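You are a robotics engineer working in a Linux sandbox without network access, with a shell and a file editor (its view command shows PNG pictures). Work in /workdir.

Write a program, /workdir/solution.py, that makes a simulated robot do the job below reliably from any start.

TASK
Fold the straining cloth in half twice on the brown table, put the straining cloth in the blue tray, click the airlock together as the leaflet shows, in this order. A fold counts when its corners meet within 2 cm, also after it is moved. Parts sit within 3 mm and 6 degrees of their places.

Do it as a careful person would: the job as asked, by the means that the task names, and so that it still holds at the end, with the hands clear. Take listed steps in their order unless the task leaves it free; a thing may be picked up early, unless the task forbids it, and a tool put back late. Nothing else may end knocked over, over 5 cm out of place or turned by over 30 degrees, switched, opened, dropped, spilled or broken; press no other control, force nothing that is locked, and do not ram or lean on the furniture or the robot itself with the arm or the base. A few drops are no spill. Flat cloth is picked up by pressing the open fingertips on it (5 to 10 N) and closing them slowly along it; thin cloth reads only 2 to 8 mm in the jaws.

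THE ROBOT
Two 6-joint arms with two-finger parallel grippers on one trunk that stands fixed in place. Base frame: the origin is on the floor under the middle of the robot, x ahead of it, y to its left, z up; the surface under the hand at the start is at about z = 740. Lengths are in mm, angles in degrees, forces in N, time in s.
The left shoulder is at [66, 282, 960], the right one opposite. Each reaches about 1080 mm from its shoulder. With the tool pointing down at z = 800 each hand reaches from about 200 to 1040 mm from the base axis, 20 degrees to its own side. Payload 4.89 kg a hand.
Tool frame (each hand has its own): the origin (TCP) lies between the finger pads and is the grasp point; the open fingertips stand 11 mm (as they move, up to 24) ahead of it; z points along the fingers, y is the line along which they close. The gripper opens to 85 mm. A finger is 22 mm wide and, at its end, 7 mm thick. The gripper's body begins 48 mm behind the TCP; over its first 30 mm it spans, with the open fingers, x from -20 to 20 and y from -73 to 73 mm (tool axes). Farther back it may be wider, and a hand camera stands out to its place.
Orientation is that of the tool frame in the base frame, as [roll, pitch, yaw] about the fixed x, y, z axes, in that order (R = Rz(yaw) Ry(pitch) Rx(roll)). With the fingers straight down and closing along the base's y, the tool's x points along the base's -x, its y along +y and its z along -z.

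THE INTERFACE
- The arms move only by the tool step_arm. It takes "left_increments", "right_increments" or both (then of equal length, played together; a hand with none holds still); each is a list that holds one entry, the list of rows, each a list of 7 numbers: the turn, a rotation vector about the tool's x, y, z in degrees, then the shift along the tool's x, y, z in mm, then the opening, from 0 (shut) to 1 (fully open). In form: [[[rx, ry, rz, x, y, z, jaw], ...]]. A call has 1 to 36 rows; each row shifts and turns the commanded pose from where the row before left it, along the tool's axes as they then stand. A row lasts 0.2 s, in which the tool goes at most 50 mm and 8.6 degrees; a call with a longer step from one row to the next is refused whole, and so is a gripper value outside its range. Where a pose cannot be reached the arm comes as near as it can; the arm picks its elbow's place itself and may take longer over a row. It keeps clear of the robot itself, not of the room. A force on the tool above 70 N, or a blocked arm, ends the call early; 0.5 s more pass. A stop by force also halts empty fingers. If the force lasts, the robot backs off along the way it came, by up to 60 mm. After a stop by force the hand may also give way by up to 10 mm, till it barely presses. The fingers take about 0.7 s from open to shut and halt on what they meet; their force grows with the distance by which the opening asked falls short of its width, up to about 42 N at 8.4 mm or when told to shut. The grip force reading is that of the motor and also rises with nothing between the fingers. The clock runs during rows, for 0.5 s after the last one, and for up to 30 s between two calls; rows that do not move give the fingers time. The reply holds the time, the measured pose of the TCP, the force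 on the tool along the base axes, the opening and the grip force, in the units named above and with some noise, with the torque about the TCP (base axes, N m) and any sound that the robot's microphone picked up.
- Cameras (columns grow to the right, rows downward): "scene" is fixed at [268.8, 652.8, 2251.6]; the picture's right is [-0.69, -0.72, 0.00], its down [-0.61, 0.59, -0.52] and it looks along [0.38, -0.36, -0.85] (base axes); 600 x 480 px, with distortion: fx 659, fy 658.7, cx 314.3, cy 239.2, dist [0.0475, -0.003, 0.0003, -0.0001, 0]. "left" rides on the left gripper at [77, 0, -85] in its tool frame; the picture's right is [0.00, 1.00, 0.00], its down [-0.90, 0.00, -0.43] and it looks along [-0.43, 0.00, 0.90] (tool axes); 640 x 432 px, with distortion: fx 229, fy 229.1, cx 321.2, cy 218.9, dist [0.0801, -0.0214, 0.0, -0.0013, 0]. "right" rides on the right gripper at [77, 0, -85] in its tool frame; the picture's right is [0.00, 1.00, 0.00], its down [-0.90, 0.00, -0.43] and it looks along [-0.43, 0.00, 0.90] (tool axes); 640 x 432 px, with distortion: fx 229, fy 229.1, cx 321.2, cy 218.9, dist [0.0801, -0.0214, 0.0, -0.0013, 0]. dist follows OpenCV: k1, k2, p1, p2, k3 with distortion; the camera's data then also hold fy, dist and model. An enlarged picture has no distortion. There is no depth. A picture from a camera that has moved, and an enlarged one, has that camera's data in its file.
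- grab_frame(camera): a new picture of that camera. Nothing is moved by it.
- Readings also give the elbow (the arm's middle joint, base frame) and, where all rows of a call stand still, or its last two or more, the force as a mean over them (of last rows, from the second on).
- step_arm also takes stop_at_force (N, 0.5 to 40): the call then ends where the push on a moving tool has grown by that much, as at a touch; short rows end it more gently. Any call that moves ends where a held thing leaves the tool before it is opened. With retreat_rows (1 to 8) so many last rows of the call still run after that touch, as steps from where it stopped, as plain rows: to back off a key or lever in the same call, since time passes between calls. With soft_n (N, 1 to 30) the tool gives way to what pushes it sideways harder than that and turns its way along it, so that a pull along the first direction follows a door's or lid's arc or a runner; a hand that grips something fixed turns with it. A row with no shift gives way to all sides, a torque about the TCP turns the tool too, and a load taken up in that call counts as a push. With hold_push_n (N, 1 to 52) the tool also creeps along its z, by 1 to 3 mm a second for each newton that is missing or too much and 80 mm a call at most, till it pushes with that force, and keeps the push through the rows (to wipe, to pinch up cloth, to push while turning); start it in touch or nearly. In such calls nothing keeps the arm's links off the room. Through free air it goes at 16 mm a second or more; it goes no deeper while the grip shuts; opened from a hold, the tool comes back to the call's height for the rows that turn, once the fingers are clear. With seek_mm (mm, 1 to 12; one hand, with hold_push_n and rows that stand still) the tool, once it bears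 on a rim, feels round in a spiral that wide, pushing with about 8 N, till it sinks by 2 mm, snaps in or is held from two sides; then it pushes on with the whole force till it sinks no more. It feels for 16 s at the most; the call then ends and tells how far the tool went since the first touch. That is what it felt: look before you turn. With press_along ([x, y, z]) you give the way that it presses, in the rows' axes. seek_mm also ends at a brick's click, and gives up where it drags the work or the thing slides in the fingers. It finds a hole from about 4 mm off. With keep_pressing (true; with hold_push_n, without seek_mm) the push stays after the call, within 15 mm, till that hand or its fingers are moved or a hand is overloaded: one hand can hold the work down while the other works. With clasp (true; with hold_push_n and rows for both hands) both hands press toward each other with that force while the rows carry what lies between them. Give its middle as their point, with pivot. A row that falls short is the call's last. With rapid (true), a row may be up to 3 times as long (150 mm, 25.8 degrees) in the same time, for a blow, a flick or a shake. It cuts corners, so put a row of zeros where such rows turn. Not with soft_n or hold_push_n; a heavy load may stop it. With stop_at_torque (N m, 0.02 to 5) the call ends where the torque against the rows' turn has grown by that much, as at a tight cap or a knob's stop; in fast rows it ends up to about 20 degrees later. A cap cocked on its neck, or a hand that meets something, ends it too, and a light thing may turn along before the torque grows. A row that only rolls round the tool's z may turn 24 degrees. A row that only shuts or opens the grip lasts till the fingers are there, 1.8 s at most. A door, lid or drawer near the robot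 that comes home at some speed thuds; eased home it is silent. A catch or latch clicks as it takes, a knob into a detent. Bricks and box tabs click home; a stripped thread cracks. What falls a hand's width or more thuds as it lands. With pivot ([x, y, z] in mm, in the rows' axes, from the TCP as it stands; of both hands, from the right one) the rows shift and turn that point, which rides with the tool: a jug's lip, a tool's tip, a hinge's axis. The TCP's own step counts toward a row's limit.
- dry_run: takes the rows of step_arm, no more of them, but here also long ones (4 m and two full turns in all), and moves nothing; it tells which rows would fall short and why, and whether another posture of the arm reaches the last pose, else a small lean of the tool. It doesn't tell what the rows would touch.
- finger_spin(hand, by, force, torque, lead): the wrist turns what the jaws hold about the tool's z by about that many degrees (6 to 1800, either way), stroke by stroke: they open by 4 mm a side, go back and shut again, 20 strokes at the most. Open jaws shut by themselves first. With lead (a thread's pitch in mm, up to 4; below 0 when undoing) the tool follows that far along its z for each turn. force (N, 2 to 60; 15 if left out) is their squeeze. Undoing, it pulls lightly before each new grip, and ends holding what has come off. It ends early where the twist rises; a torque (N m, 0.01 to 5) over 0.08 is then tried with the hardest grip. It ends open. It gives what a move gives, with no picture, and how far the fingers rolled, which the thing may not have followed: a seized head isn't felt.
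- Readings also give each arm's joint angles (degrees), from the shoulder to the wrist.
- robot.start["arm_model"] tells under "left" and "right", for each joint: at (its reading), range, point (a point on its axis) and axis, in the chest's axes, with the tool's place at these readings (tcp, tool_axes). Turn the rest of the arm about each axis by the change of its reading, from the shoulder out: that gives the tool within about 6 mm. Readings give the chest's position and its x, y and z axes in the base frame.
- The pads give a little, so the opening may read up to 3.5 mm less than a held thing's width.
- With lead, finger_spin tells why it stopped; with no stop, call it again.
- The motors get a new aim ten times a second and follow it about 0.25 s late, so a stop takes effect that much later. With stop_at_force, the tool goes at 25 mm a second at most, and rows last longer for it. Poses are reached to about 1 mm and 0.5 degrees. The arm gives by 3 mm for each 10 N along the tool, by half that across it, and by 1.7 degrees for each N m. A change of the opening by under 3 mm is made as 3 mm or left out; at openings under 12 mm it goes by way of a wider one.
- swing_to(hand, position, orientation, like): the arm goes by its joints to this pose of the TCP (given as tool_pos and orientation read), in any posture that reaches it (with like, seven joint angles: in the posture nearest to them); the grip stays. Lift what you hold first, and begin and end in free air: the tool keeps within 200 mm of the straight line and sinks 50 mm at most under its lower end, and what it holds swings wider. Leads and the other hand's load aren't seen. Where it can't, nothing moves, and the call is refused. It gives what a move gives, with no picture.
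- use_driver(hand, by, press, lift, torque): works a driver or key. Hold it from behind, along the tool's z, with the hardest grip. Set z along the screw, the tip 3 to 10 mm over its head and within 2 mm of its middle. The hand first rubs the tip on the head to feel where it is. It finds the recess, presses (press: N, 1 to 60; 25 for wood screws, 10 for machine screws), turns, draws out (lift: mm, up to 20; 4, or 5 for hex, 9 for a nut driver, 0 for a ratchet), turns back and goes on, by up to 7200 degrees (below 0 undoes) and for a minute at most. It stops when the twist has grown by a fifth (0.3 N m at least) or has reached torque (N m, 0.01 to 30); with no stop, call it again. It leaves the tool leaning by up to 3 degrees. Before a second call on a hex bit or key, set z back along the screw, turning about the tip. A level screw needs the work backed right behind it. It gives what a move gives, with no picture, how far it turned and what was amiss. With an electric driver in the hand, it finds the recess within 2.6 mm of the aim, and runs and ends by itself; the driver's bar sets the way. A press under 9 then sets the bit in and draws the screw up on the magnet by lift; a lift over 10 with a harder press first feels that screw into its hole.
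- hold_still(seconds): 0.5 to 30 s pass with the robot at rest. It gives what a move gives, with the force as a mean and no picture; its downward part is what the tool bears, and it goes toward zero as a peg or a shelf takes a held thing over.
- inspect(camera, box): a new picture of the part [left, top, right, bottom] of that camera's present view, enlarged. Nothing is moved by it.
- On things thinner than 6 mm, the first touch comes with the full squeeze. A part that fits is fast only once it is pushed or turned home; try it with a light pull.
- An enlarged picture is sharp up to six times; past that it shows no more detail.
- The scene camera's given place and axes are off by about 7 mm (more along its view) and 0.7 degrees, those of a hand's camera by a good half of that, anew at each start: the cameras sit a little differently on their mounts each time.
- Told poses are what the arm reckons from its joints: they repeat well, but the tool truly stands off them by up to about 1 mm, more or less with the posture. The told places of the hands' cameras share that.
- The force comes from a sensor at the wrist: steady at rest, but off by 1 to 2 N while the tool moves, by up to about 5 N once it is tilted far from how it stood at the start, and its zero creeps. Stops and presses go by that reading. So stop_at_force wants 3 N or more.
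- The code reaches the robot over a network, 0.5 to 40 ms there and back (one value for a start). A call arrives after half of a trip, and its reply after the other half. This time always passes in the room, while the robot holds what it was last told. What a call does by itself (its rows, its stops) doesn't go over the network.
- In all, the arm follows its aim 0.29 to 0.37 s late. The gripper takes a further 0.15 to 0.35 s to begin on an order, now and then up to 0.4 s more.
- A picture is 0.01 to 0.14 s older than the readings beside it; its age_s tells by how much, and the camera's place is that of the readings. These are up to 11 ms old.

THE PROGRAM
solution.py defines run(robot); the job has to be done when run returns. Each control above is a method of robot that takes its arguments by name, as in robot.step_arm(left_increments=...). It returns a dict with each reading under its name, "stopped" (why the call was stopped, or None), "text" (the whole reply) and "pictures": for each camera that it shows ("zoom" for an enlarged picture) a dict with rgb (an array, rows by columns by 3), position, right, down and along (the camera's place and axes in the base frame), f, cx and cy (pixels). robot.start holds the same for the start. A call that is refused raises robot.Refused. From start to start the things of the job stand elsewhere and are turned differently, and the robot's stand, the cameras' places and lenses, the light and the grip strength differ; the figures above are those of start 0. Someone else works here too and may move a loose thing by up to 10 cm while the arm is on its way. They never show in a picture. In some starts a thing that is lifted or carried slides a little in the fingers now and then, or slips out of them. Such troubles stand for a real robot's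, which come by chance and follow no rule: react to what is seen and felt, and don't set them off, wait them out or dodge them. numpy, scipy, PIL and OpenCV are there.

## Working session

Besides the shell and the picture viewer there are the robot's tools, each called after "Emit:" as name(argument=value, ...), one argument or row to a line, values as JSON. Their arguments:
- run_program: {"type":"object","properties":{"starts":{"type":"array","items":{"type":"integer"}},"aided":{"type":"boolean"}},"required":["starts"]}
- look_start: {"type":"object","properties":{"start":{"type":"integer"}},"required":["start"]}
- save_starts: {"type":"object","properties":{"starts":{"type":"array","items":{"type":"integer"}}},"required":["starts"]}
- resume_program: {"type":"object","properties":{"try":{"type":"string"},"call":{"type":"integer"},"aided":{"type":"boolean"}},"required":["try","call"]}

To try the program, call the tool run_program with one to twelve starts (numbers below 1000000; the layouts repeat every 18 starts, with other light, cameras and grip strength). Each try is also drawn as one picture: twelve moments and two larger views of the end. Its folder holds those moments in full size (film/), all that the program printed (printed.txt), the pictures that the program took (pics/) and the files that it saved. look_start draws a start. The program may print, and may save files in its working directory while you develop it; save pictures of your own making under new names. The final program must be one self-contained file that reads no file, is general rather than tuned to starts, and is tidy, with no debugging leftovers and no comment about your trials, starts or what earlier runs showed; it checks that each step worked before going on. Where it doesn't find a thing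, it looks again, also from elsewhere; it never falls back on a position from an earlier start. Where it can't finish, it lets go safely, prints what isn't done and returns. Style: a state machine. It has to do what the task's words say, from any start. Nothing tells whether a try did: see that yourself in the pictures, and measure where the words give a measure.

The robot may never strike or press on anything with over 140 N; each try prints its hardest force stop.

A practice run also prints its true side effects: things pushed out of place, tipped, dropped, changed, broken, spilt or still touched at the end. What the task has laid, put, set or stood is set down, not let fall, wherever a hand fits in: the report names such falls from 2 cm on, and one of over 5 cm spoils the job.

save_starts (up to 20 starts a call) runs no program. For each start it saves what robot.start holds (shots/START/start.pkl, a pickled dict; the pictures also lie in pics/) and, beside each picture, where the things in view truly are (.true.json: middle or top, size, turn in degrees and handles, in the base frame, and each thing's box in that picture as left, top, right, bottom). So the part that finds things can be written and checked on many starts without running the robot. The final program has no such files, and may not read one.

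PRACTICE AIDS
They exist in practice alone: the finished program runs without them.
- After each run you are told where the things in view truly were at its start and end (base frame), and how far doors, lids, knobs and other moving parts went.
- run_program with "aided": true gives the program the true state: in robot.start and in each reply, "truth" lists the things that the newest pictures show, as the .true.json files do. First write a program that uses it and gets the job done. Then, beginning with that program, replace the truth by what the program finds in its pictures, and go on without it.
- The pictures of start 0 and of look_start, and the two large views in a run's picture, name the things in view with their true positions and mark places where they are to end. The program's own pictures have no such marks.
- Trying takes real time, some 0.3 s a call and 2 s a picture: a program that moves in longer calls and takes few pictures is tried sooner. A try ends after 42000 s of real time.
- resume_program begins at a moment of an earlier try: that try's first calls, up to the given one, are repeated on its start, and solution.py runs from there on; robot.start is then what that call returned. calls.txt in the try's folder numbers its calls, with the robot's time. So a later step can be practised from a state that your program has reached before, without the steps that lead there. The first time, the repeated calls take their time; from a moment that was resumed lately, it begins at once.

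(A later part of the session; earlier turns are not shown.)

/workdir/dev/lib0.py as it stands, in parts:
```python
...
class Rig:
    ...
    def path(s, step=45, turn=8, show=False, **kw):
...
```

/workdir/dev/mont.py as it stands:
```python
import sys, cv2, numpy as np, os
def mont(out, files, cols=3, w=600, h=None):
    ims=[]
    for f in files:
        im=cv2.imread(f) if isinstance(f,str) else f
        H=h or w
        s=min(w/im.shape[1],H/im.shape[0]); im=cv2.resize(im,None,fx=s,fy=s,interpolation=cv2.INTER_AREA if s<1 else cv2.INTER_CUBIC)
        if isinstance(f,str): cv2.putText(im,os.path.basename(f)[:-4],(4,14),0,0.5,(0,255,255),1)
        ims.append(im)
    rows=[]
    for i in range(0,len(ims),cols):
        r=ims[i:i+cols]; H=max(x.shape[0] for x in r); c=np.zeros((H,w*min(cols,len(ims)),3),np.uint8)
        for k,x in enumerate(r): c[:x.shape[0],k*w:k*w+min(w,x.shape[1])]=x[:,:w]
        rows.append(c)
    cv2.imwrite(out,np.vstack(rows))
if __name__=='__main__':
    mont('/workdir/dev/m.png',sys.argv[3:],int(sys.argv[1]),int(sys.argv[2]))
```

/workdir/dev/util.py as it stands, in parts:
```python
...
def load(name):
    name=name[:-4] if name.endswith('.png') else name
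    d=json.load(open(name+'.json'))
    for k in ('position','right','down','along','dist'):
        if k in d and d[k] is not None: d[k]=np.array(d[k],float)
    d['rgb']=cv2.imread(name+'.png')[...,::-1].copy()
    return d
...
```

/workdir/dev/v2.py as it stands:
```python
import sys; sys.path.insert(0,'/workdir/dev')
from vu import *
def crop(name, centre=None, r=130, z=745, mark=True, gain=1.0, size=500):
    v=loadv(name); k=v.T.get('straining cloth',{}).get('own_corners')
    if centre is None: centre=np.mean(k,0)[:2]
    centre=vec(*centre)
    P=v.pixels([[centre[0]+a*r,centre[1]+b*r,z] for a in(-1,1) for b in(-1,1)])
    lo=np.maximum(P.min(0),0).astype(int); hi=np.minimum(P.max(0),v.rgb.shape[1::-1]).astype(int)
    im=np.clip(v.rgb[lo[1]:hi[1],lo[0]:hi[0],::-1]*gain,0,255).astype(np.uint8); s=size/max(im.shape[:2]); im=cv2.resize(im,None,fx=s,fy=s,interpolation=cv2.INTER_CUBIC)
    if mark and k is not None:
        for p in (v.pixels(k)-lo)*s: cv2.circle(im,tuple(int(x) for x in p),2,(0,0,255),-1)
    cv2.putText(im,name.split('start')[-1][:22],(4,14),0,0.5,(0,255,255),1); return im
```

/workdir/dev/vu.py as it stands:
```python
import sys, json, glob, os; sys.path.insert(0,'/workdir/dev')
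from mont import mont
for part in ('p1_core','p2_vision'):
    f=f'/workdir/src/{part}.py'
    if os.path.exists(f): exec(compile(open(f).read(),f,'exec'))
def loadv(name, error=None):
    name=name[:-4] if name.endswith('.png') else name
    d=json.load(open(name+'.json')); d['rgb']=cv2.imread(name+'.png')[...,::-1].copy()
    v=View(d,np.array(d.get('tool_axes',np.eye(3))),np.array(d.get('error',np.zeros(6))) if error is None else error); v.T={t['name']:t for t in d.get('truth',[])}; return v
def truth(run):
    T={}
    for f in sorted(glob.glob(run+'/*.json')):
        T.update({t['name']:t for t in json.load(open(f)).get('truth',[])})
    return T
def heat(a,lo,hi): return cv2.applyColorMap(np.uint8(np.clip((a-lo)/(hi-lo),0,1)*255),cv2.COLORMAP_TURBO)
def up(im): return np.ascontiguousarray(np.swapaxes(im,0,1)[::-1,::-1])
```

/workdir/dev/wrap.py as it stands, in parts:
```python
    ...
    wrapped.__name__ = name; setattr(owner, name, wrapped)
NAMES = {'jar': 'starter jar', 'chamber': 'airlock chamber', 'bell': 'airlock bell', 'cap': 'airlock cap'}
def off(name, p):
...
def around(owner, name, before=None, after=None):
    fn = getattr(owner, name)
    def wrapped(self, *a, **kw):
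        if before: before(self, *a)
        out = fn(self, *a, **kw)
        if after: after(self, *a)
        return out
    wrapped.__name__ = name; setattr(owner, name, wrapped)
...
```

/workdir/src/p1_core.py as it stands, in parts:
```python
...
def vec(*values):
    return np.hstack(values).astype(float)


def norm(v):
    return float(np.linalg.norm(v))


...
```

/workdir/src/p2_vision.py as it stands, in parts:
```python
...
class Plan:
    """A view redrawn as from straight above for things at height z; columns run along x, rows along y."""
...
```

View /workdir/dev/m.png

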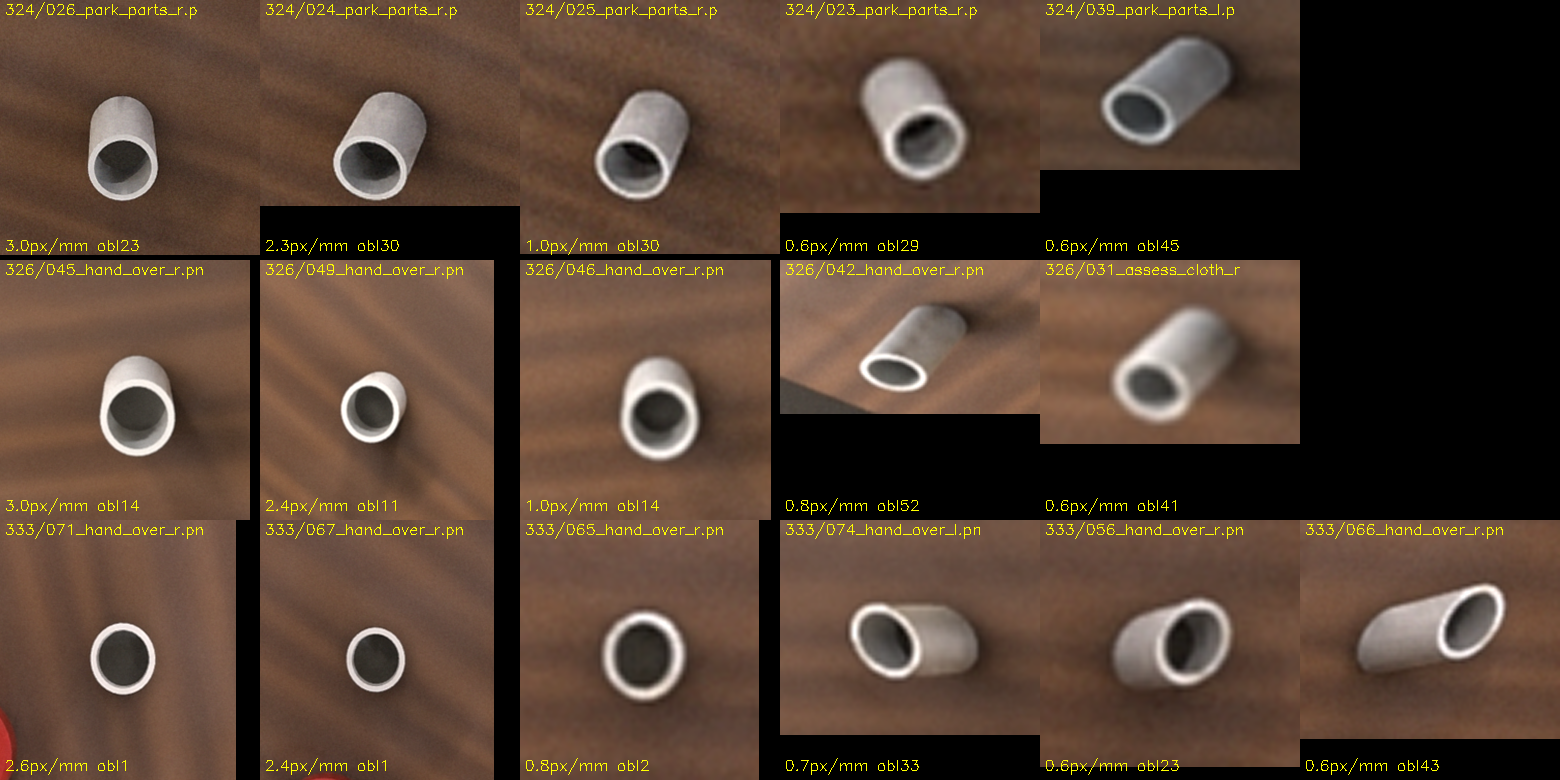

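```bash
cd /workdir && for s in 325 328 330 331 334 329; do echo "=== $s"; awk '/dropped|DROP|== seat_part/{f=1} f' runs/020_start$s/log.txt | grep -E "TROUBLE|^== stand|bell lie|cap lie|plan_grip|set_down|F\[" | grep -v "press " | cut -c1-135 | head -$([ $s = 329 ] && echo 9 || echo 24); done
```

```text
=== 325
  TROUBLE Trouble('dropped') t226
  TROUBLE Trouble('the bell is not where it was') t260
  locate bell lie [934.6, -225.6] -105 true [[935.0, -226.0, 750.0], 90] t278 r(878,-278,881.5) w19.7
  plan_grip yaw -15 lean 0 jaw 32.0 t279
  set_down  t300 r(697,-22,786.5) w48.4
  plan_grip yaw -20 lean 0 jaw 34.0 t327
  grip ['left'] 20 t353 l(868,296,920.1) w20.0 F[-3, 1, 20]
  locate bell lie [697.9, -22.5] -125 true [[697.0, -22.0, 750.0], 90] t363 l(761,-66,880.2) w20.0
== stand_up c237 rt1471 t363
  locate bell lie [697.9, -22.5] -126 true [[697.0, -22.0, 750.0], 90] t369 l(762,-67,881.2) w20.0
  set_down  t388 l(699,-21,799.0) w36.0
== stand_up c254 rt1564 t388
  locate bell lie [699.2, -22.7] None true [[698.0, -22.0, 756.0], 0] t397 l(763,-66,880.5) w36.0
  locate bell lie [699.3, -22.9] None true [[698.0, -22.0, 756.0], 0] t402 l(762,-67,880.9) w36.0
  plan_grip yaw -35 lean 0 jaw 20.0 t402
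  grip ['left'] 0 t430 l(868,296,921.9) w0.0 F[-2, 1, 13]
  locate cap lie [768.9, -22.7] None true [[767.0, -22.0, 748.0], 0] t437
  plan_grip yaw -32 lean 0 jaw 39.0 t437
  grip ['left'] 34 t455 l(868,296,917.4) w39.7 F[2, 2, 6]
  grip ['left'] 0 t465 l(868,297,928.6) w0.0 F[-2, 1, 19]
=== 328
  TROUBLE Trouble('dropped') t296
  locate bell lie [1010.4, -37.5] 62 true [[1011.0, -38.0, 750.0], 90] t319 r(926,-112,881.3) w19.5
  plan_grip yaw 62 lean 42 jaw 20.0 t321
  set_down  t346 r(698,-38,796.9) w36.3
  plan_grip yaw -23 lean 4 jaw 34.0 t375
  grip ['left'] 20 t405 l(935,277,920.9) w20.3 F[-2, 0, 21]
  grip ['left'] 20 t407 l(935,277,920.6) w20.7 F[-3, 0, 29]
  grip ['left'] 20 t409 l(935,277,919.6) w18.7 F[-3, 1, 40]
  locate bell lie [698.2, -31.5] 90 true [[698.0, -30.0, 750.0], 90] t420 l(761,-76,880.6) w19.9
== stand_up c258 rt1774 t420
  locate bell lie [698.2, -31.2] 90 true [[698.0, -30.0, 750.0], 90] t425 l(761,-76,881.0) w19.9
  locate bell lie [698.4, -31.4] 90 true [[698.0, -30.0, 750.0], 90] t431 l(761,-75,881.2) w19.9
  plan_grip yaw -0 lean 0 jaw 32.0 t432
  set_down  t453 l(698,-31,785.5) w48.4
== stand_up c283 rt1878 t453
  locate bell lie [697.4, -32.5] -66 true [[698.0, -31.0, 750.0], 90] t462 l(760,-77,881.3) w48.4
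  locate bell lie [697.4, -32.1] -66 true [[698.0, -31.0, 750.0], 90] t468 l(761,-77,880.9) w48.4
  plan_grip yaw -66 lean 0 jaw 20.0 t469
  set_down  t487 l(697,-33,788.0) w35.9
== stand_up c308 rt1973 t487
  locate bell lie [698.3, -33.1] -123 true [[698.0, -32.0, 750.0], 90] t495 l(762,-77,880.7) w35.9
  set_down  t516 l(699,-32,799.6) w35.9
== stand_up c325 rt2056 t516
  locate bell lie [698.4, -33.7] None true [[698.0, -32.0, 756.0], 0] t524 l(761,-78,881.3) w35.9
=== 330
  TROUBLE Trouble('dropped') t253
  locate bell lie [1109.9, -186.8] 164 true [[1109.0, -187.0, 750.0], 90] t276 r(994,-252,880.5) w19.6
  plan_grip None t278
  locate bell lie [1043.5, -201.6] -171 true [[1043.0, -202.0, 750.0], 90] t307 r(963,-259,880.9) w46.4
  plan_grip yaw 9 lean 24 jaw 20.0 t308
  set_down  t330 r(701,-5,791.5) w36.3
  plan_grip yaw -15 lean 0 jaw 34.0 t359
  grip ['left'] 20 t386 l(871,275,921.5) w20.5 F[-2, 1, 20]
  grip ['left'] 20 t388 l(871,275,920.6) w20.9 F[-4, 1, 30]
  locate bell lie [696.8, -9.1] -123 true [[698.0, -10.0, 750.0], 90] t398 l(761,-52,880.4) w20.0
== stand_up c242 rt1609 t398
  locate bell lie [696.7, -9.3] -122 true [[698.0, -10.0, 750.0], 90] t403 l(761,-52,881.1) w20.0
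  set_down  t424 l(698,-7,801.6) w36.3
== stand_up c259 rt1699 t424
  locate bell lie [695.7, -8.1] None true [[697.0, -9.0, 756.0], 0] t432 l(759,-52,881.2) w36.3
  locate bell lie [695.8, -8.1] None true [[697.0, -9.0, 756.0], 0] t438 l(760,-52,881.4) w36.3
  plan_grip yaw -34 lean 0 jaw 20.0 t438
  grip ['left'] 0 t466 l(871,277,922.4) w0.0 F[-2, 1, 13]
  locate cap lie [767.1, -9.1] None true [[767.0, -10.0, 748.0], 0] t473
  plan_grip yaw -31 lean 0 jaw 39.0 t473
  grip ['left'] 34 t492 l(870,276,917.5) w40.0 F[2, 2, 9]
  grip ['left'] 0 t502 l(871,276,930.3) w0.0 F[0, 2, 20]
  grip ['left'] 0 t504 l(871,276,929.0) w0.0 F[-1, 2, 30]
=== 331
  grip ['left'] 20 t300 l(856,267,921.0) w20.3 F[-1, -1, 21]
  grip ['left'] 20 t302 l(856,266,919.9) w20.8 F[-2, -1, 28]
  locate bell lie [698.3, -27.1] None true [[698.0, -27.0, 756.0], 0] t312 l(761,-71,880.4) w20.0
  plan_grip yaw -35 lean 0 jaw 20.0 t312
  TROUBLE Trouble('the bell is not where it was') t365
  locate bell lie [883.3, -65.2] 142 true [[883.0, -64.0, 750.0], 90] t385 r(838,-127,881.7) w20.0
  plan_grip yaw 52 lean 0 jaw 32.0 t386
  set_down  t408 r(697,-37,786.7) w48.4
  locate bell lie [697.9, -37.1] -123 true [[697.0, -37.0, 750.0], 90] t424 l(760,-82,880.8) w20.3
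== stand_up c258 rt1683 t424
  locate bell lie [698.1, -36.9] -124 true [[697.0, -37.0, 750.0], 90] t429 l(761,-82,881.0) w20.3
  touch False t437 l(699,-35,750.9) w42.4 F[2, 1, 4]
  grip ['left'] 14 t439 l(699,-35,750.8) w20.3 F[1, 2, 4]
  set_down  t450 l(699,-34,796.9) w36.4
== stand_up c275 rt1778 t450
  locate bell lie [699.7, -35.1] None true [[699.0, -35.0, 756.0], 0] t458 l(762,-80,880.7) w36.4
  locate bell lie [700.0, -34.9] None true [[699.0, -35.0, 756.0], 0] t464 l(763,-79,881.3) w36.4
  plan_grip yaw -35 lean 0 jaw 20.0 t464
  grip ['left'] 0 t493 l(855,267,921.7) w0.0 F[-1, 0, 12]
  locate cap lie [767.8, -28.6] None true [[767.0, -28.0, 748.0], 0] t500
  plan_grip yaw -32 lean 0 jaw 39.0 t500
  grip ['left'] 0 t528 l(855,267,928.6) w0.0 F[0, 0, 20]
=== 334
  grip ['left'] 20 t291 l(953,255,920.5) w19.9 F[0, 0, 19]
  locate bell lie [696.7, -11.1] None true [[698.0, -10.0, 756.0], 0] t300 l(760,-54,880.8) w19.9
  plan_grip yaw -34 lean 8 jaw 20.0 t300
  TROUBLE Trouble('the bell has been moved') t304 l(698,-12,784.5) w41.7
  locate bell lie [769.9, -67.0] None true [[771.0, -66.0, 756.0], 0] t323 l(737,3,880.9) w41.7
  plan_grip yaw -34 lean 8 jaw 20.0 t323
  TROUBLE Trouble('the bell is not where it was') t379
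  locate bell lie [972.2, 6.7] 107 true [[974.0, 8.0, 750.0], 90] t400 l(911,77,880.9) w20.4
  plan_grip yaw 17 lean 34 jaw 32.0 t401
  set_down  t421 l(698,-7,793.4) w47.9
  locate bell lie [697.9, -13.3] 176 true [[699.0, -12.0, 750.0], 90] t438 l(762,-57,881.0) w47.9
== stand_up c276 rt1751 t438
  locate bell lie [698.0, -13.4] 177 true [[699.0, -12.0, 750.0], 90] t443 l(761,-57,881.3) w47.9
  locate bell lie [698.1, -13.5] 176 true [[699.0, -12.0, 750.0], 90] t449 l(762,-56,880.8) w47.9
  plan_grip yaw -4 lean 0 jaw 20.0 t450
  set_down  t467 l(698,-14,788.3) w36.4
== stand_up c301 rt1843 t467
  locate bell lie [696.6, -14.2] -126 true [[698.0, -13.0, 750.0], 90] t475 l(760,-58,880.7) w36.4
  set_down  t494 l(698,-13,799.8) w36.4
== stand_up c318 rt1923 t494
  locate bell lie [696.3, -14.7] None true [[697.0, -14.0, 756.0], 0] t503 l(760,-58,880.9) w36.4
  locate bell lie [696.4, -14.8] None true [[697.0, -14.0, 756.0], 0] t508 l(761,-59,880.6) w36.4
  plan_grip yaw -34 lean 8 jaw 20.0 t508
  grip ['left'] 0 t536 l(950,255,922.6) w0.0 F[-4, 2, 13]
=== 329
  grip ['left'] 20 t291 l(857,264,920.8) w20.0 F[-2, 0, 21]
  grip ['left'] 20 t293 l(857,264,919.9) w20.0 F[-4, 1, 29]
  locate bell lie [698.0, -9.2] None true [[698.0, -9.0, 756.0], 0] t303 l(762,-52,880.9) w19.6
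  plan_grip yaw -34 lean 0 jaw 20.0 t303
  grip ['left'] 0 t330 l(856,265,921.5) w0.0 F[-1, 1, 12]
  locate cap lie [767.7, -9.0] None true [[767.0, -9.0, 748.0], 0] t337
  plan_grip yaw -31 lean 0 jaw 39.0 t337
  TROUBLE Trouble('the cap is not where it was') t401
  locate cap lie [896.6, 193.6] None true [[895.0, 194.0, 748.0], 180] t409
```

```bash
cd /workdir && python3 dev/v3.py 'airlock chamber' 60 020_start327 020_start332 020_start335
```

```text
(no output)
```

View /workdir/dev/m.png

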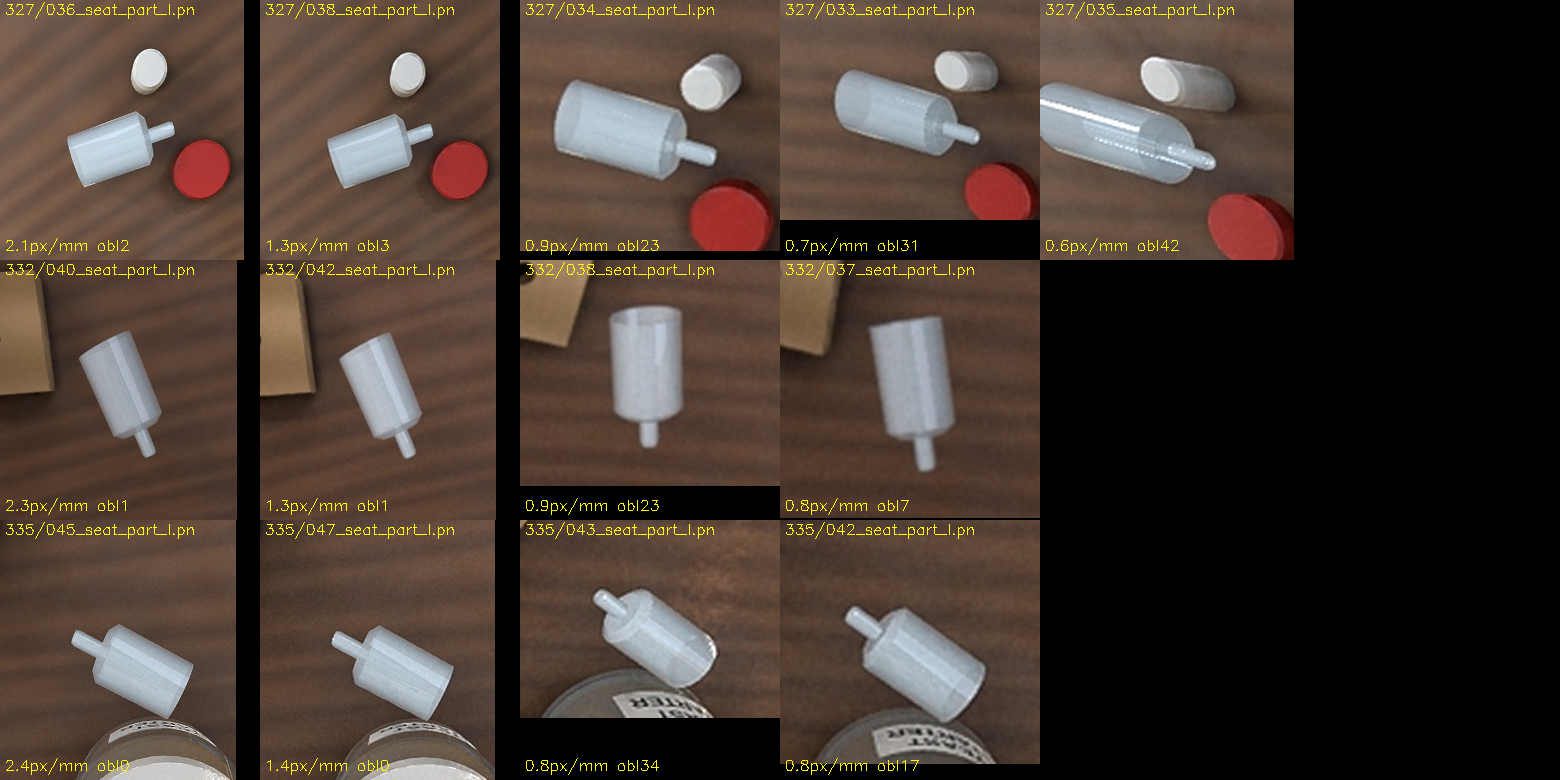

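```bash
cd /workdir && cat > dev/v5.py <<'E'
import sys; sys.path.insert(0,'/workdir/dev')
from v2 import *
ims=[]; per={}
for f in [f for pat in sys.argv[1:] for f in sorted(glob.glob(f'/workdir/runs/{pat}/[0-9]*_l.png'))]:
    d=json.load(open(f[:-4]+'.json')); low,high=map(np.array,d['region']); t={t['name']:t for t in d['truth']}.get('airlock cap')
    if not t or abs(high[0]-low[0]-100)>1 or norm((low+high)/2-t['centre'][:2])>12 or t['centre'][2]>760: continue
    key=(f.split('/')[-2],t['tilt']>90); per[key]=per.get(key,0)+1
    if per[key]>(3 if key[1] else 1): continue
    im=crop(f,t['centre'][:2],26,750,False,1.2,200); im=cv2.copyMakeBorder(im,0,200-im.shape[0],0,200-im.shape[1],0); cv2.putText(im,f"tilt {t['tilt']}",(4,192),0,0.5,(0,255,255),1); ims.append(im)
ims=ims[:24]
while len(ims)%8: ims.append(np.zeros((200,200,3),np.uint8))
cv2.imwrite('/workdir/dev/m.png',np.vstack([np.hstack(ims[i:i+8]) for i in range(0,len(ims),8)]))
E
python3 dev/v5.py '020_*' '019_*'; python3 - <<'E'
import sys; sys.path.insert(0,'/workdir/dev')
from vu import *
for run in ('020_start327','020_start332','020_start335'):
    c=vec(*truth('/workdir/runs/'+run)['airlock chamber']['centre'])
    for f in sorted(glob.glob(f'/workdir/runs/{run}/*seat_part_l.png')):
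        v=loadv(f); p=Plan.around(v,c,60); m=(np.hypot(p.x-c[0],p.y-c[1])<9)&p.seen
        if m.any(): print(f[-30:], 'warm',np.percentile(p.warmth[m],(5,50,95)).round(2),'cool',np.percentile(p.coolness[m],(5,50,95)).round(2),'pale',p.pale[m].mean().round(2))
E
```

```text
0_start327/033_seat_part_l.png warm [-0.23 -0.21 -0.21] cool [0.51 0.53 0.54] pale 1.0
0_start327/034_seat_part_l.png warm [-0.23 -0.22 -0.22] cool [0.56 0.57 0.58] pale 1.0
0_start327/035_seat_part_l.png warm [-0.22 -0.21 -0.18] cool [0.44 0.5  0.52] pale 1.0
0_start327/036_seat_part_l.png warm [-0.23 -0.23 -0.22] cool [0.56 0.57 0.58] pale 1.0
0_start327/037_seat_part_l.png warm [-0.23 -0.23 -0.22] cool [0.56 0.57 0.58] pale 1.0
0_start327/038_seat_part_l.png warm [-0.24 -0.23 -0.22] cool [0.57 0.58 0.59] pale 1.0
0_start332/037_seat_part_l.png warm [-0.24 -0.23 -0.22] cool [0.57 0.6  0.62] pale 1.0
0_start332/038_seat_part_l.png warm [-0.23 -0.23 -0.22] cool [0.55 0.57 0.58] pale 1.0
0_start332/039_seat_part_l.png warm [-0.24 -0.23 -0.22] cool [0.6  0.63 0.64] pale 1.0
0_start332/040_seat_part_l.png warm [-0.24 -0.23 -0.22] cool [0.56 0.58 0.61] pale 1.0
0_start332/041_seat_part_l.png warm [-0.24 -0.23 -0.22] cool [0.56 0.58 0.61] pale 1.0
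0_start332/042_seat_part_l.png warm [-0.24 -0.22 -0.21] cool [0.55 0.57 0.6 ] pale 1.0
0_start335/042_seat_part_l.png warm [-0.24 -0.22 -0.22] cool [0.56 0.58 0.59] pale 1.0
0_start335/043_seat_part_l.png warm [-0.23 -0.22 -0.21] cool [0.55 0.56 0.59] pale 1.0
0_start335/044_seat_part_l.png warm [-0.24 -0.22 -0.21] cool [0.56 0.58 0.58] pale 1.0
0_start335/045_seat_part_l.png warm [-0.24 -0.23 -0.21] cool [0.55 0.56 0.57] pale 1.0
0_start335/046_seat_part_l.png warm [-0.24 -0.23 -0.22] cool [0.56 0.57 0.59] pale 1.0
0_start335/047_seat_part_l.png warm [-0.23 -0.23 -0.21] cool [0.55 0.56 0.57] pale 1.0
```

View /workdir/dev/m.png

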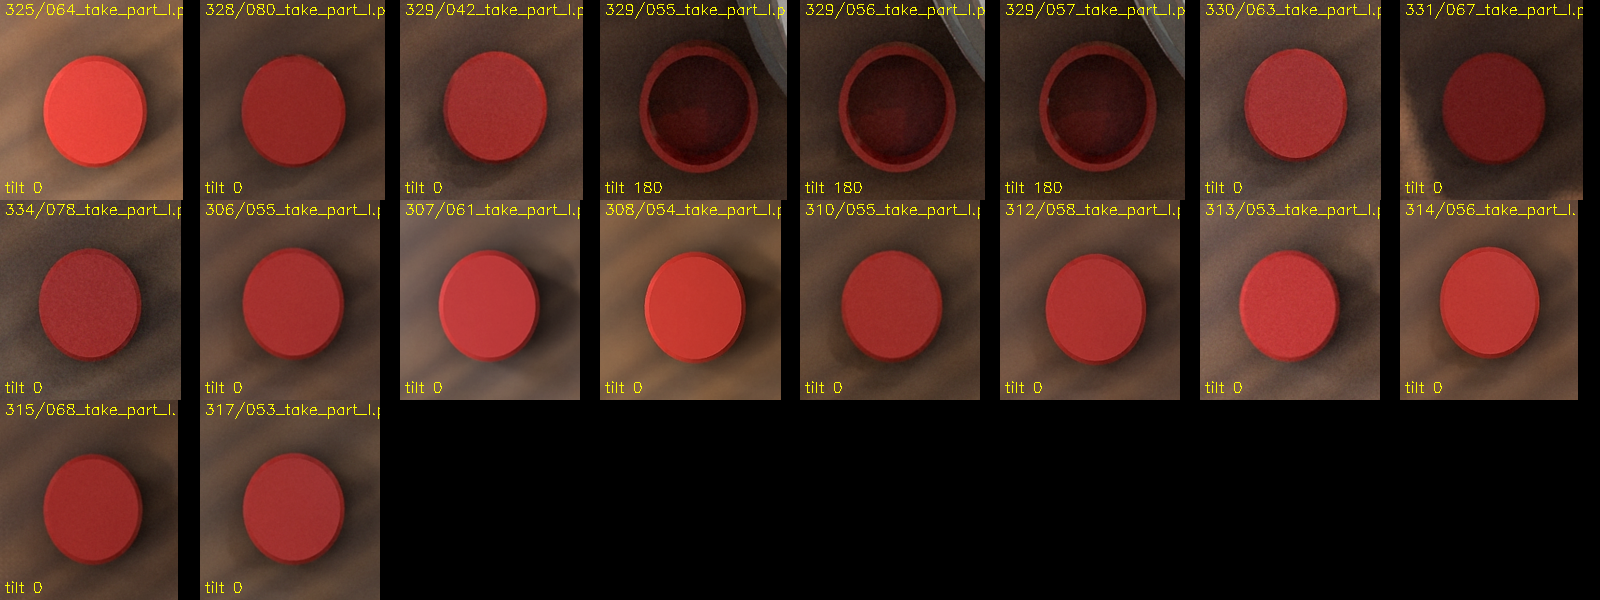

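```bash
cd /workdir && wc -l src/*.py && cat src/p1_core.py
```

```text
  289 src/p1_core.py
  331 src/p2_vision.py
  897 src/p3_job.py
 1517 total
"""Fold the straining cloth twice, lay it in the blue tray, then click the airlock together on the jar.

Lengths are in mm, angles in degrees, places in the robot's base frame.
"""
from collections import Counter, namedtuple
from contextlib import suppress

import cv2
import numpy as np
from scipy.ndimage import gaussian_filter1d
from scipy.optimize import least_squares
from scipy.spatial.transform import Rotation

HANDS = ('left', 'right')
SIDE = {'left': 1, 'right': -1}
TABLE = 740.0                      # height of the table's top
OPEN = 85.0                        # widest opening of the jaws
TIP = 24.0                         # the shut fingertips stand this far ahead of the TCP
CAMERA_BACK, CAMERA_UP = 77.0, 109.0   # a hand's camera, from the shut fingertips
ARM_AXIS = {'left': np.array([60.0, 420.0, 960.0]), 'right': np.array([60.0, -420.0, 960.0])}


class Trouble(Exception):
    """A step did not go as planned."""


class Lost(Trouble):
    """A part is nowhere on the table."""


# ---------------------------------------------------------------- geometry

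def vec(*values):
    return np.hstack(values).astype(float)


def norm(v):
    return float(np.linalg.norm(v))


def unit(v):
    return v / max(norm(v), 1e-9)


def toward(angle):
    return vec(np.cos(np.radians(angle)), np.sin(np.radians(angle)))


def heading(v):
    return float(np.degrees(np.arctan2(v[1], v[0])))


def left_of(v):
    return vec(-v[1], v[0])


def wrap(angle, period=360):
    return (angle + period / 2) % period - period / 2


def turned(v, angle):
    return toward(angle) * v[0] + toward(angle + 90) * v[1]


def spin(rotvec):
    return Rotation.from_rotvec(rotvec, degrees=True).as_matrix()


def bearing(hand, place):
    """Heading from the hand's shoulder to a place."""
    return heading(np.asarray(place)[:2] - ARM_AXIS[hand][:2])


def tip_short(opening):
    """How far the fingertips draw back from their shut place as the jaws open."""
    return 13 * (opening / OPEN) ** 2.6


class Pose:
    """A hand's pose: the place of its shut fingertips, its yaw (the camera rides behind that heading),
    the lean of its fingers from straight down (a level vector) and its opening (None: as it is)."""

    def __init__(self, tip, yaw=0.0, lean=(0, 0), jaw=None):
        self.tip, self.yaw, self.lean, self.jaw = vec(*tip), yaw, vec(*lean), jaw

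    @property
    def axes(self):
        return spin([self.lean[1], -self.lean[0], 0]) @ spin([0, 0, self.yaw]) @ np.diag([-1.0, 1.0, -1.0])

    @property
    def tcp(self):
        return self.tip - TIP * self.axes[:, 2]

    def but(self, **changes):
        return Pose(**{**vars(self), **changes})

    def moved(self, *shift):
        return self.but(tip=self.tip + vec(*shift))

    def at_height(self, z):
        return self.but(tip=vec(self.tip[:2], z))

    def standing(self, z):
        """The pose at the height that puts the lowest corner of the fingertips at z."""
        return self.at_height(z + abs(self.axes[2]) @ (11, self.jaw / 2 + 7, -tip_short(self.jaw)))

    def hull(self):
        """Points on the outside of the fingers, the gripper's body, the wrist and the camera."""
        boxes = [(11, self.jaw / 2 + 8, 0), (20, 45 + self.jaw / 3, -70)] + [(36, 36, z) for z in (-100, -150, -200)]
        points = [(a * x, b * y, z) for x, y, z in boxes for a in (-1, 0, 1) for b in (-1, 0, 1)]
        points += [(x, y, -88) for x in (60, 80, 100) for y in (-25, 0, 25)]
        return self.tip + np.array(points) @ self.axes.T

    def blend(self, other, share):
        def mix(a, b):
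            return a + share * (b - a)
        return Pose(mix(self.tip, other.tip), mix(self.yaw, other.yaw), mix(self.lean, other.lean), other.jaw)


def reachable(hand, pose):
    """Whether the upper arm and forearm span the distance to the wrist, with the wrist's roll in range."""
    along = pose.axes[:, 2]
    wrist = pose.tcp - 242 * along - ARM_AXIS[hand]
    out = vec(toward(heading(wrist) + SIDE[hand] * np.degrees(np.arcsin(133 / max(norm(wrist[:2]), 133)))), 0)
    joint = wrist - 100 * unit(np.cross(along, vec(left_of(out), 0)))
    return np.hypot(joint @ out, joint[2]) < 804 and abs(pose.yaw - bearing(hand, pose.tip)) < 162


def in_reach(hand, pose, way=None):
    """The pose, with the fingers leaned outward (or along way) just as far as the arm needs to get there."""
    way = toward(bearing(hand, pose.tip)) if way is None else way
    for extra in range(0, 72, 2):
        leaned = pose.but(lean=pose.lean + extra * way)
        if norm(leaned.lean) <= 63 and reachable(hand, leaned):
            return leaned
    raise Trouble(f'the {hand} hand cannot reach {np.round(pose.tip)}')


# ---------------------------------------------------------------- the arms

class Arms:
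    """Moves the hands through poses and keeps their latest readings."""

    def __init__(self, robot):
        self.robot = robot
        self.reading = robot.start
        self.jaw = {hand: min(OPEN, self.width(hand)) for hand in HANDS}
        self.heard = ''

    def note(self, reply):
        self.reading = {**self.reading, **reply}
        self.heard += ''.join(line for line in reply['text'].splitlines() if line.startswith('heard'))
        return reply

    def width(self, hand):
        return self.reading[hand + '_width']

    def force(self, hand):
        return vec(*self.reading[hand + '_contact_force'])

    def pose(self, hand):
        axes = Rotation.from_euler('xyz', self.reading[hand + '_orientation'], degrees=True).as_matrix()
        tip = vec(*self.reading[hand + '_tool_pos']) + TIP * axes[:, 2]
        lean = unit(axes[:2, 2]) * np.degrees(np.arctan2(norm(axes[:2, 2]), -axes[2, 2]))
        yaw = heading(-spin([-lean[1], lean[0], 0]) @ axes[:, 0])
        return Pose(tip, bearing(hand, tip) + wrap(yaw - bearing(hand, tip)), lean)

    def play(self, rows, **options):
        """Send rows for one or both hands; gives why they were stopped, or None."""
        for first in range(0, len(next(iter(rows.values()))), 36):
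            part = {hand: [[float(v) for v in row] for row in each[first:first + 36]] for hand, each in rows.items()}
            reply = self.note(self.robot.step_arm(**{hand + '_increments': [each] for hand, each in part.items()},
                                                  **options))
            self.jaw.update({hand: each[-1][6] * OPEN for hand, each in part.items()})
            if reply['stopped']:
                return reply['stopped']
        return None

    def rows_through(self, ways, step, turn=8):
        """Rows that take the hands through their poses in step with each other."""
        now = {hand: self.pose(hand) for hand in ways}
        jaw = dict(self.jaw)
        rows = {hand: [] for hand in ways}
        for leg in range(max(map(len, ways.values()))):
            goal = {hand: way[min(leg, len(way) - 1)] for hand, way in ways.items()}
            count = int(np.ceil(max(max(norm(goal[h].tip - now[h].tip) / step, norm(goal[h].tcp - now[h].tcp) / step,
                                        np.hypot(goal[h].yaw - now[h].yaw, norm(goal[h].lean - now[h].lean)) / turn, 1)
                                    for h in ways)))
            for hand in ways:
                jaw[hand] = jaw[hand] if goal[hand].jaw is None else goal[hand].jaw
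                path = [now[hand].blend(goal[hand], k / count) for k in range(count + 1)]
                for a, b in zip(path, path[1:]):
                    rotation = Rotation.from_matrix(a.axes.T @ b.axes).as_rotvec(degrees=True)
                    rows[hand].append([*rotation, *(a.axes.T @ (b.tcp - a.tcp)), jaw[hand] / OPEN])
            now = goal
        return rows

    def move(self, ways, step=45, **options):
        """Take each hand through its list of poses, and make sure that it got there."""
        stopped = self.play(self.rows_through(ways, step), **options)
        for hand, way in ways.items():
            miss = self.pose(hand).tip - way[-1].tip
            if norm(miss[:2] if 'hold_push_n' in options else miss) > 9:
                raise Trouble(f'the {hand} hand stopped short of {np.round(way[-1].tip)}: {stopped}')

    def go(self, hand, *poses, **options):
        self.move({hand: poses}, **options)

    def can_move(self, ways):
        """Whether the arms could take these poses without falling short or meeting each other."""
        rows = self.rows_through(ways, step=2000, turn=180)
        reply = self.robot.dry_run(**{hand + '_increments': [np.array(each).tolist()] for hand, each in rows.items()})
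        return 'every row' in reply['text']

    def touch(self, ways, force=4, step=3):
        """Move gently until a hand meets something; tells whether one did."""
        return self.play(self.rows_through(ways, step), stop_at_force=force) is not None

    def grip(self, hands, *openings, **options):
        """Stand still and take the jaws through these openings, one row each."""
        return self.play({hand: [[0, 0, 0, 0, 0, 0, w / OPEN] for w in openings] for hand in hands}, **options)

    def press(self, hand, force, openings, **options):
        """Push straight down with that force, whichever way the fingers lean, for a row at each opening."""
        down = [float(v) for v in self.pose(hand).axes.T @ [0, 0, -1]]
        return self.grip([hand], *openings, hold_push_n=force, press_along=down, **options)

    def settle(self):
        self.note(self.robot.hold_still(seconds=0.5))


# ---------------------------------------------------------------- the hand cameras

class View:
    """An undistorted picture from a hand's camera; error is how the camera truly sits off its told mount."""

    def __init__(self, picture, tool_axes, error):
        self.picture, self.tool_axes = picture, tool_axes
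        self.rgb = np.asarray(picture['rgb'])
        self.focal, self.middle = picture['f'], vec(picture['cx'], picture['cy'])
        self.position = vec(*picture['position']) + tool_axes @ error[:3]
        self.axes = spin(tool_axes @ error[3:]) @ np.array([picture[k] for k in ('right', 'down', 'along')], float).T

    def pixels(self, points):
        local = (np.asarray(points, float) - self.position) @ self.axes
        return self.focal * local[..., :2] / np.maximum(local[..., 2:], 1) + self.middle

    def shadow(self, points, z):
        """Where points appear to lie if they are taken to be at height z."""
        rays = np.asarray(points, float) - self.position
        return self.position[:2] + rays[..., :2] * (z - self.position[2]) / np.minimum(rays[..., 2:], -1)


class Camera:
    """The camera on one hand."""

    def __init__(self, arms, hand):
        self.arms, self.hand = arms, hand
        self.error = np.zeros(6)
        self.frame, pose = arms.robot.start['pictures'][hand], arms.pose(hand)
        self.mount = {k: pose.axes.T @ (vec(*self.frame[k]) - (pose.tip if k == 'position' else 0))
                      for k in ('position', 'right', 'down', 'along')}

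    def look(self, low, high, z):
        """An enlarged view of the level rectangle between two corners."""
        self.arms.settle()
        pose = self.arms.pose(self.hand)
        told = {k: pose.axes @ v + (pose.tip if k == 'position' else 0) for k, v in self.mount.items()}
        whole = View({**self.frame, **told}, pose.axes, self.error)
        corners = whole.pixels([[x, y, z] for x in (low[0], high[0]) for y in (low[1], high[1])])
        size = vec(*whole.rgb.shape[1::-1])
        first = np.clip(corners.min(0) - 6, 0, size - 40)
        last = np.clip(corners.max(0) + 6, first + 40, size)
        reply = self.arms.note(self.arms.robot.inspect(camera=self.hand, box=[int(v) for v in (*first, *last)]))
        return View(reply['pictures']['zoom'], pose.axes, self.error)

    def look_at(self, place, radius):
        return self.look(place[:2] - radius, place[:2] + radius, place[2])

    def hover(self, place, height, yaw=None):
        """A pose that has the camera that high over a place, or as nearly over it as the arm reaches."""
        out = bearing(self.hand, place)
        yaw = out if yaw is None else yaw
        for back in range(0, 400, 10):
            pose = Pose(place + vec(CAMERA_BACK * toward(yaw) - back * toward(out), height - CAMERA_UP), yaw,
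                        min(back / 4, 16) * toward(out))
            if reachable(self.hand, pose):
                return pose
        raise Trouble(f'the {self.hand} hand cannot look at {np.round(place)}')
```

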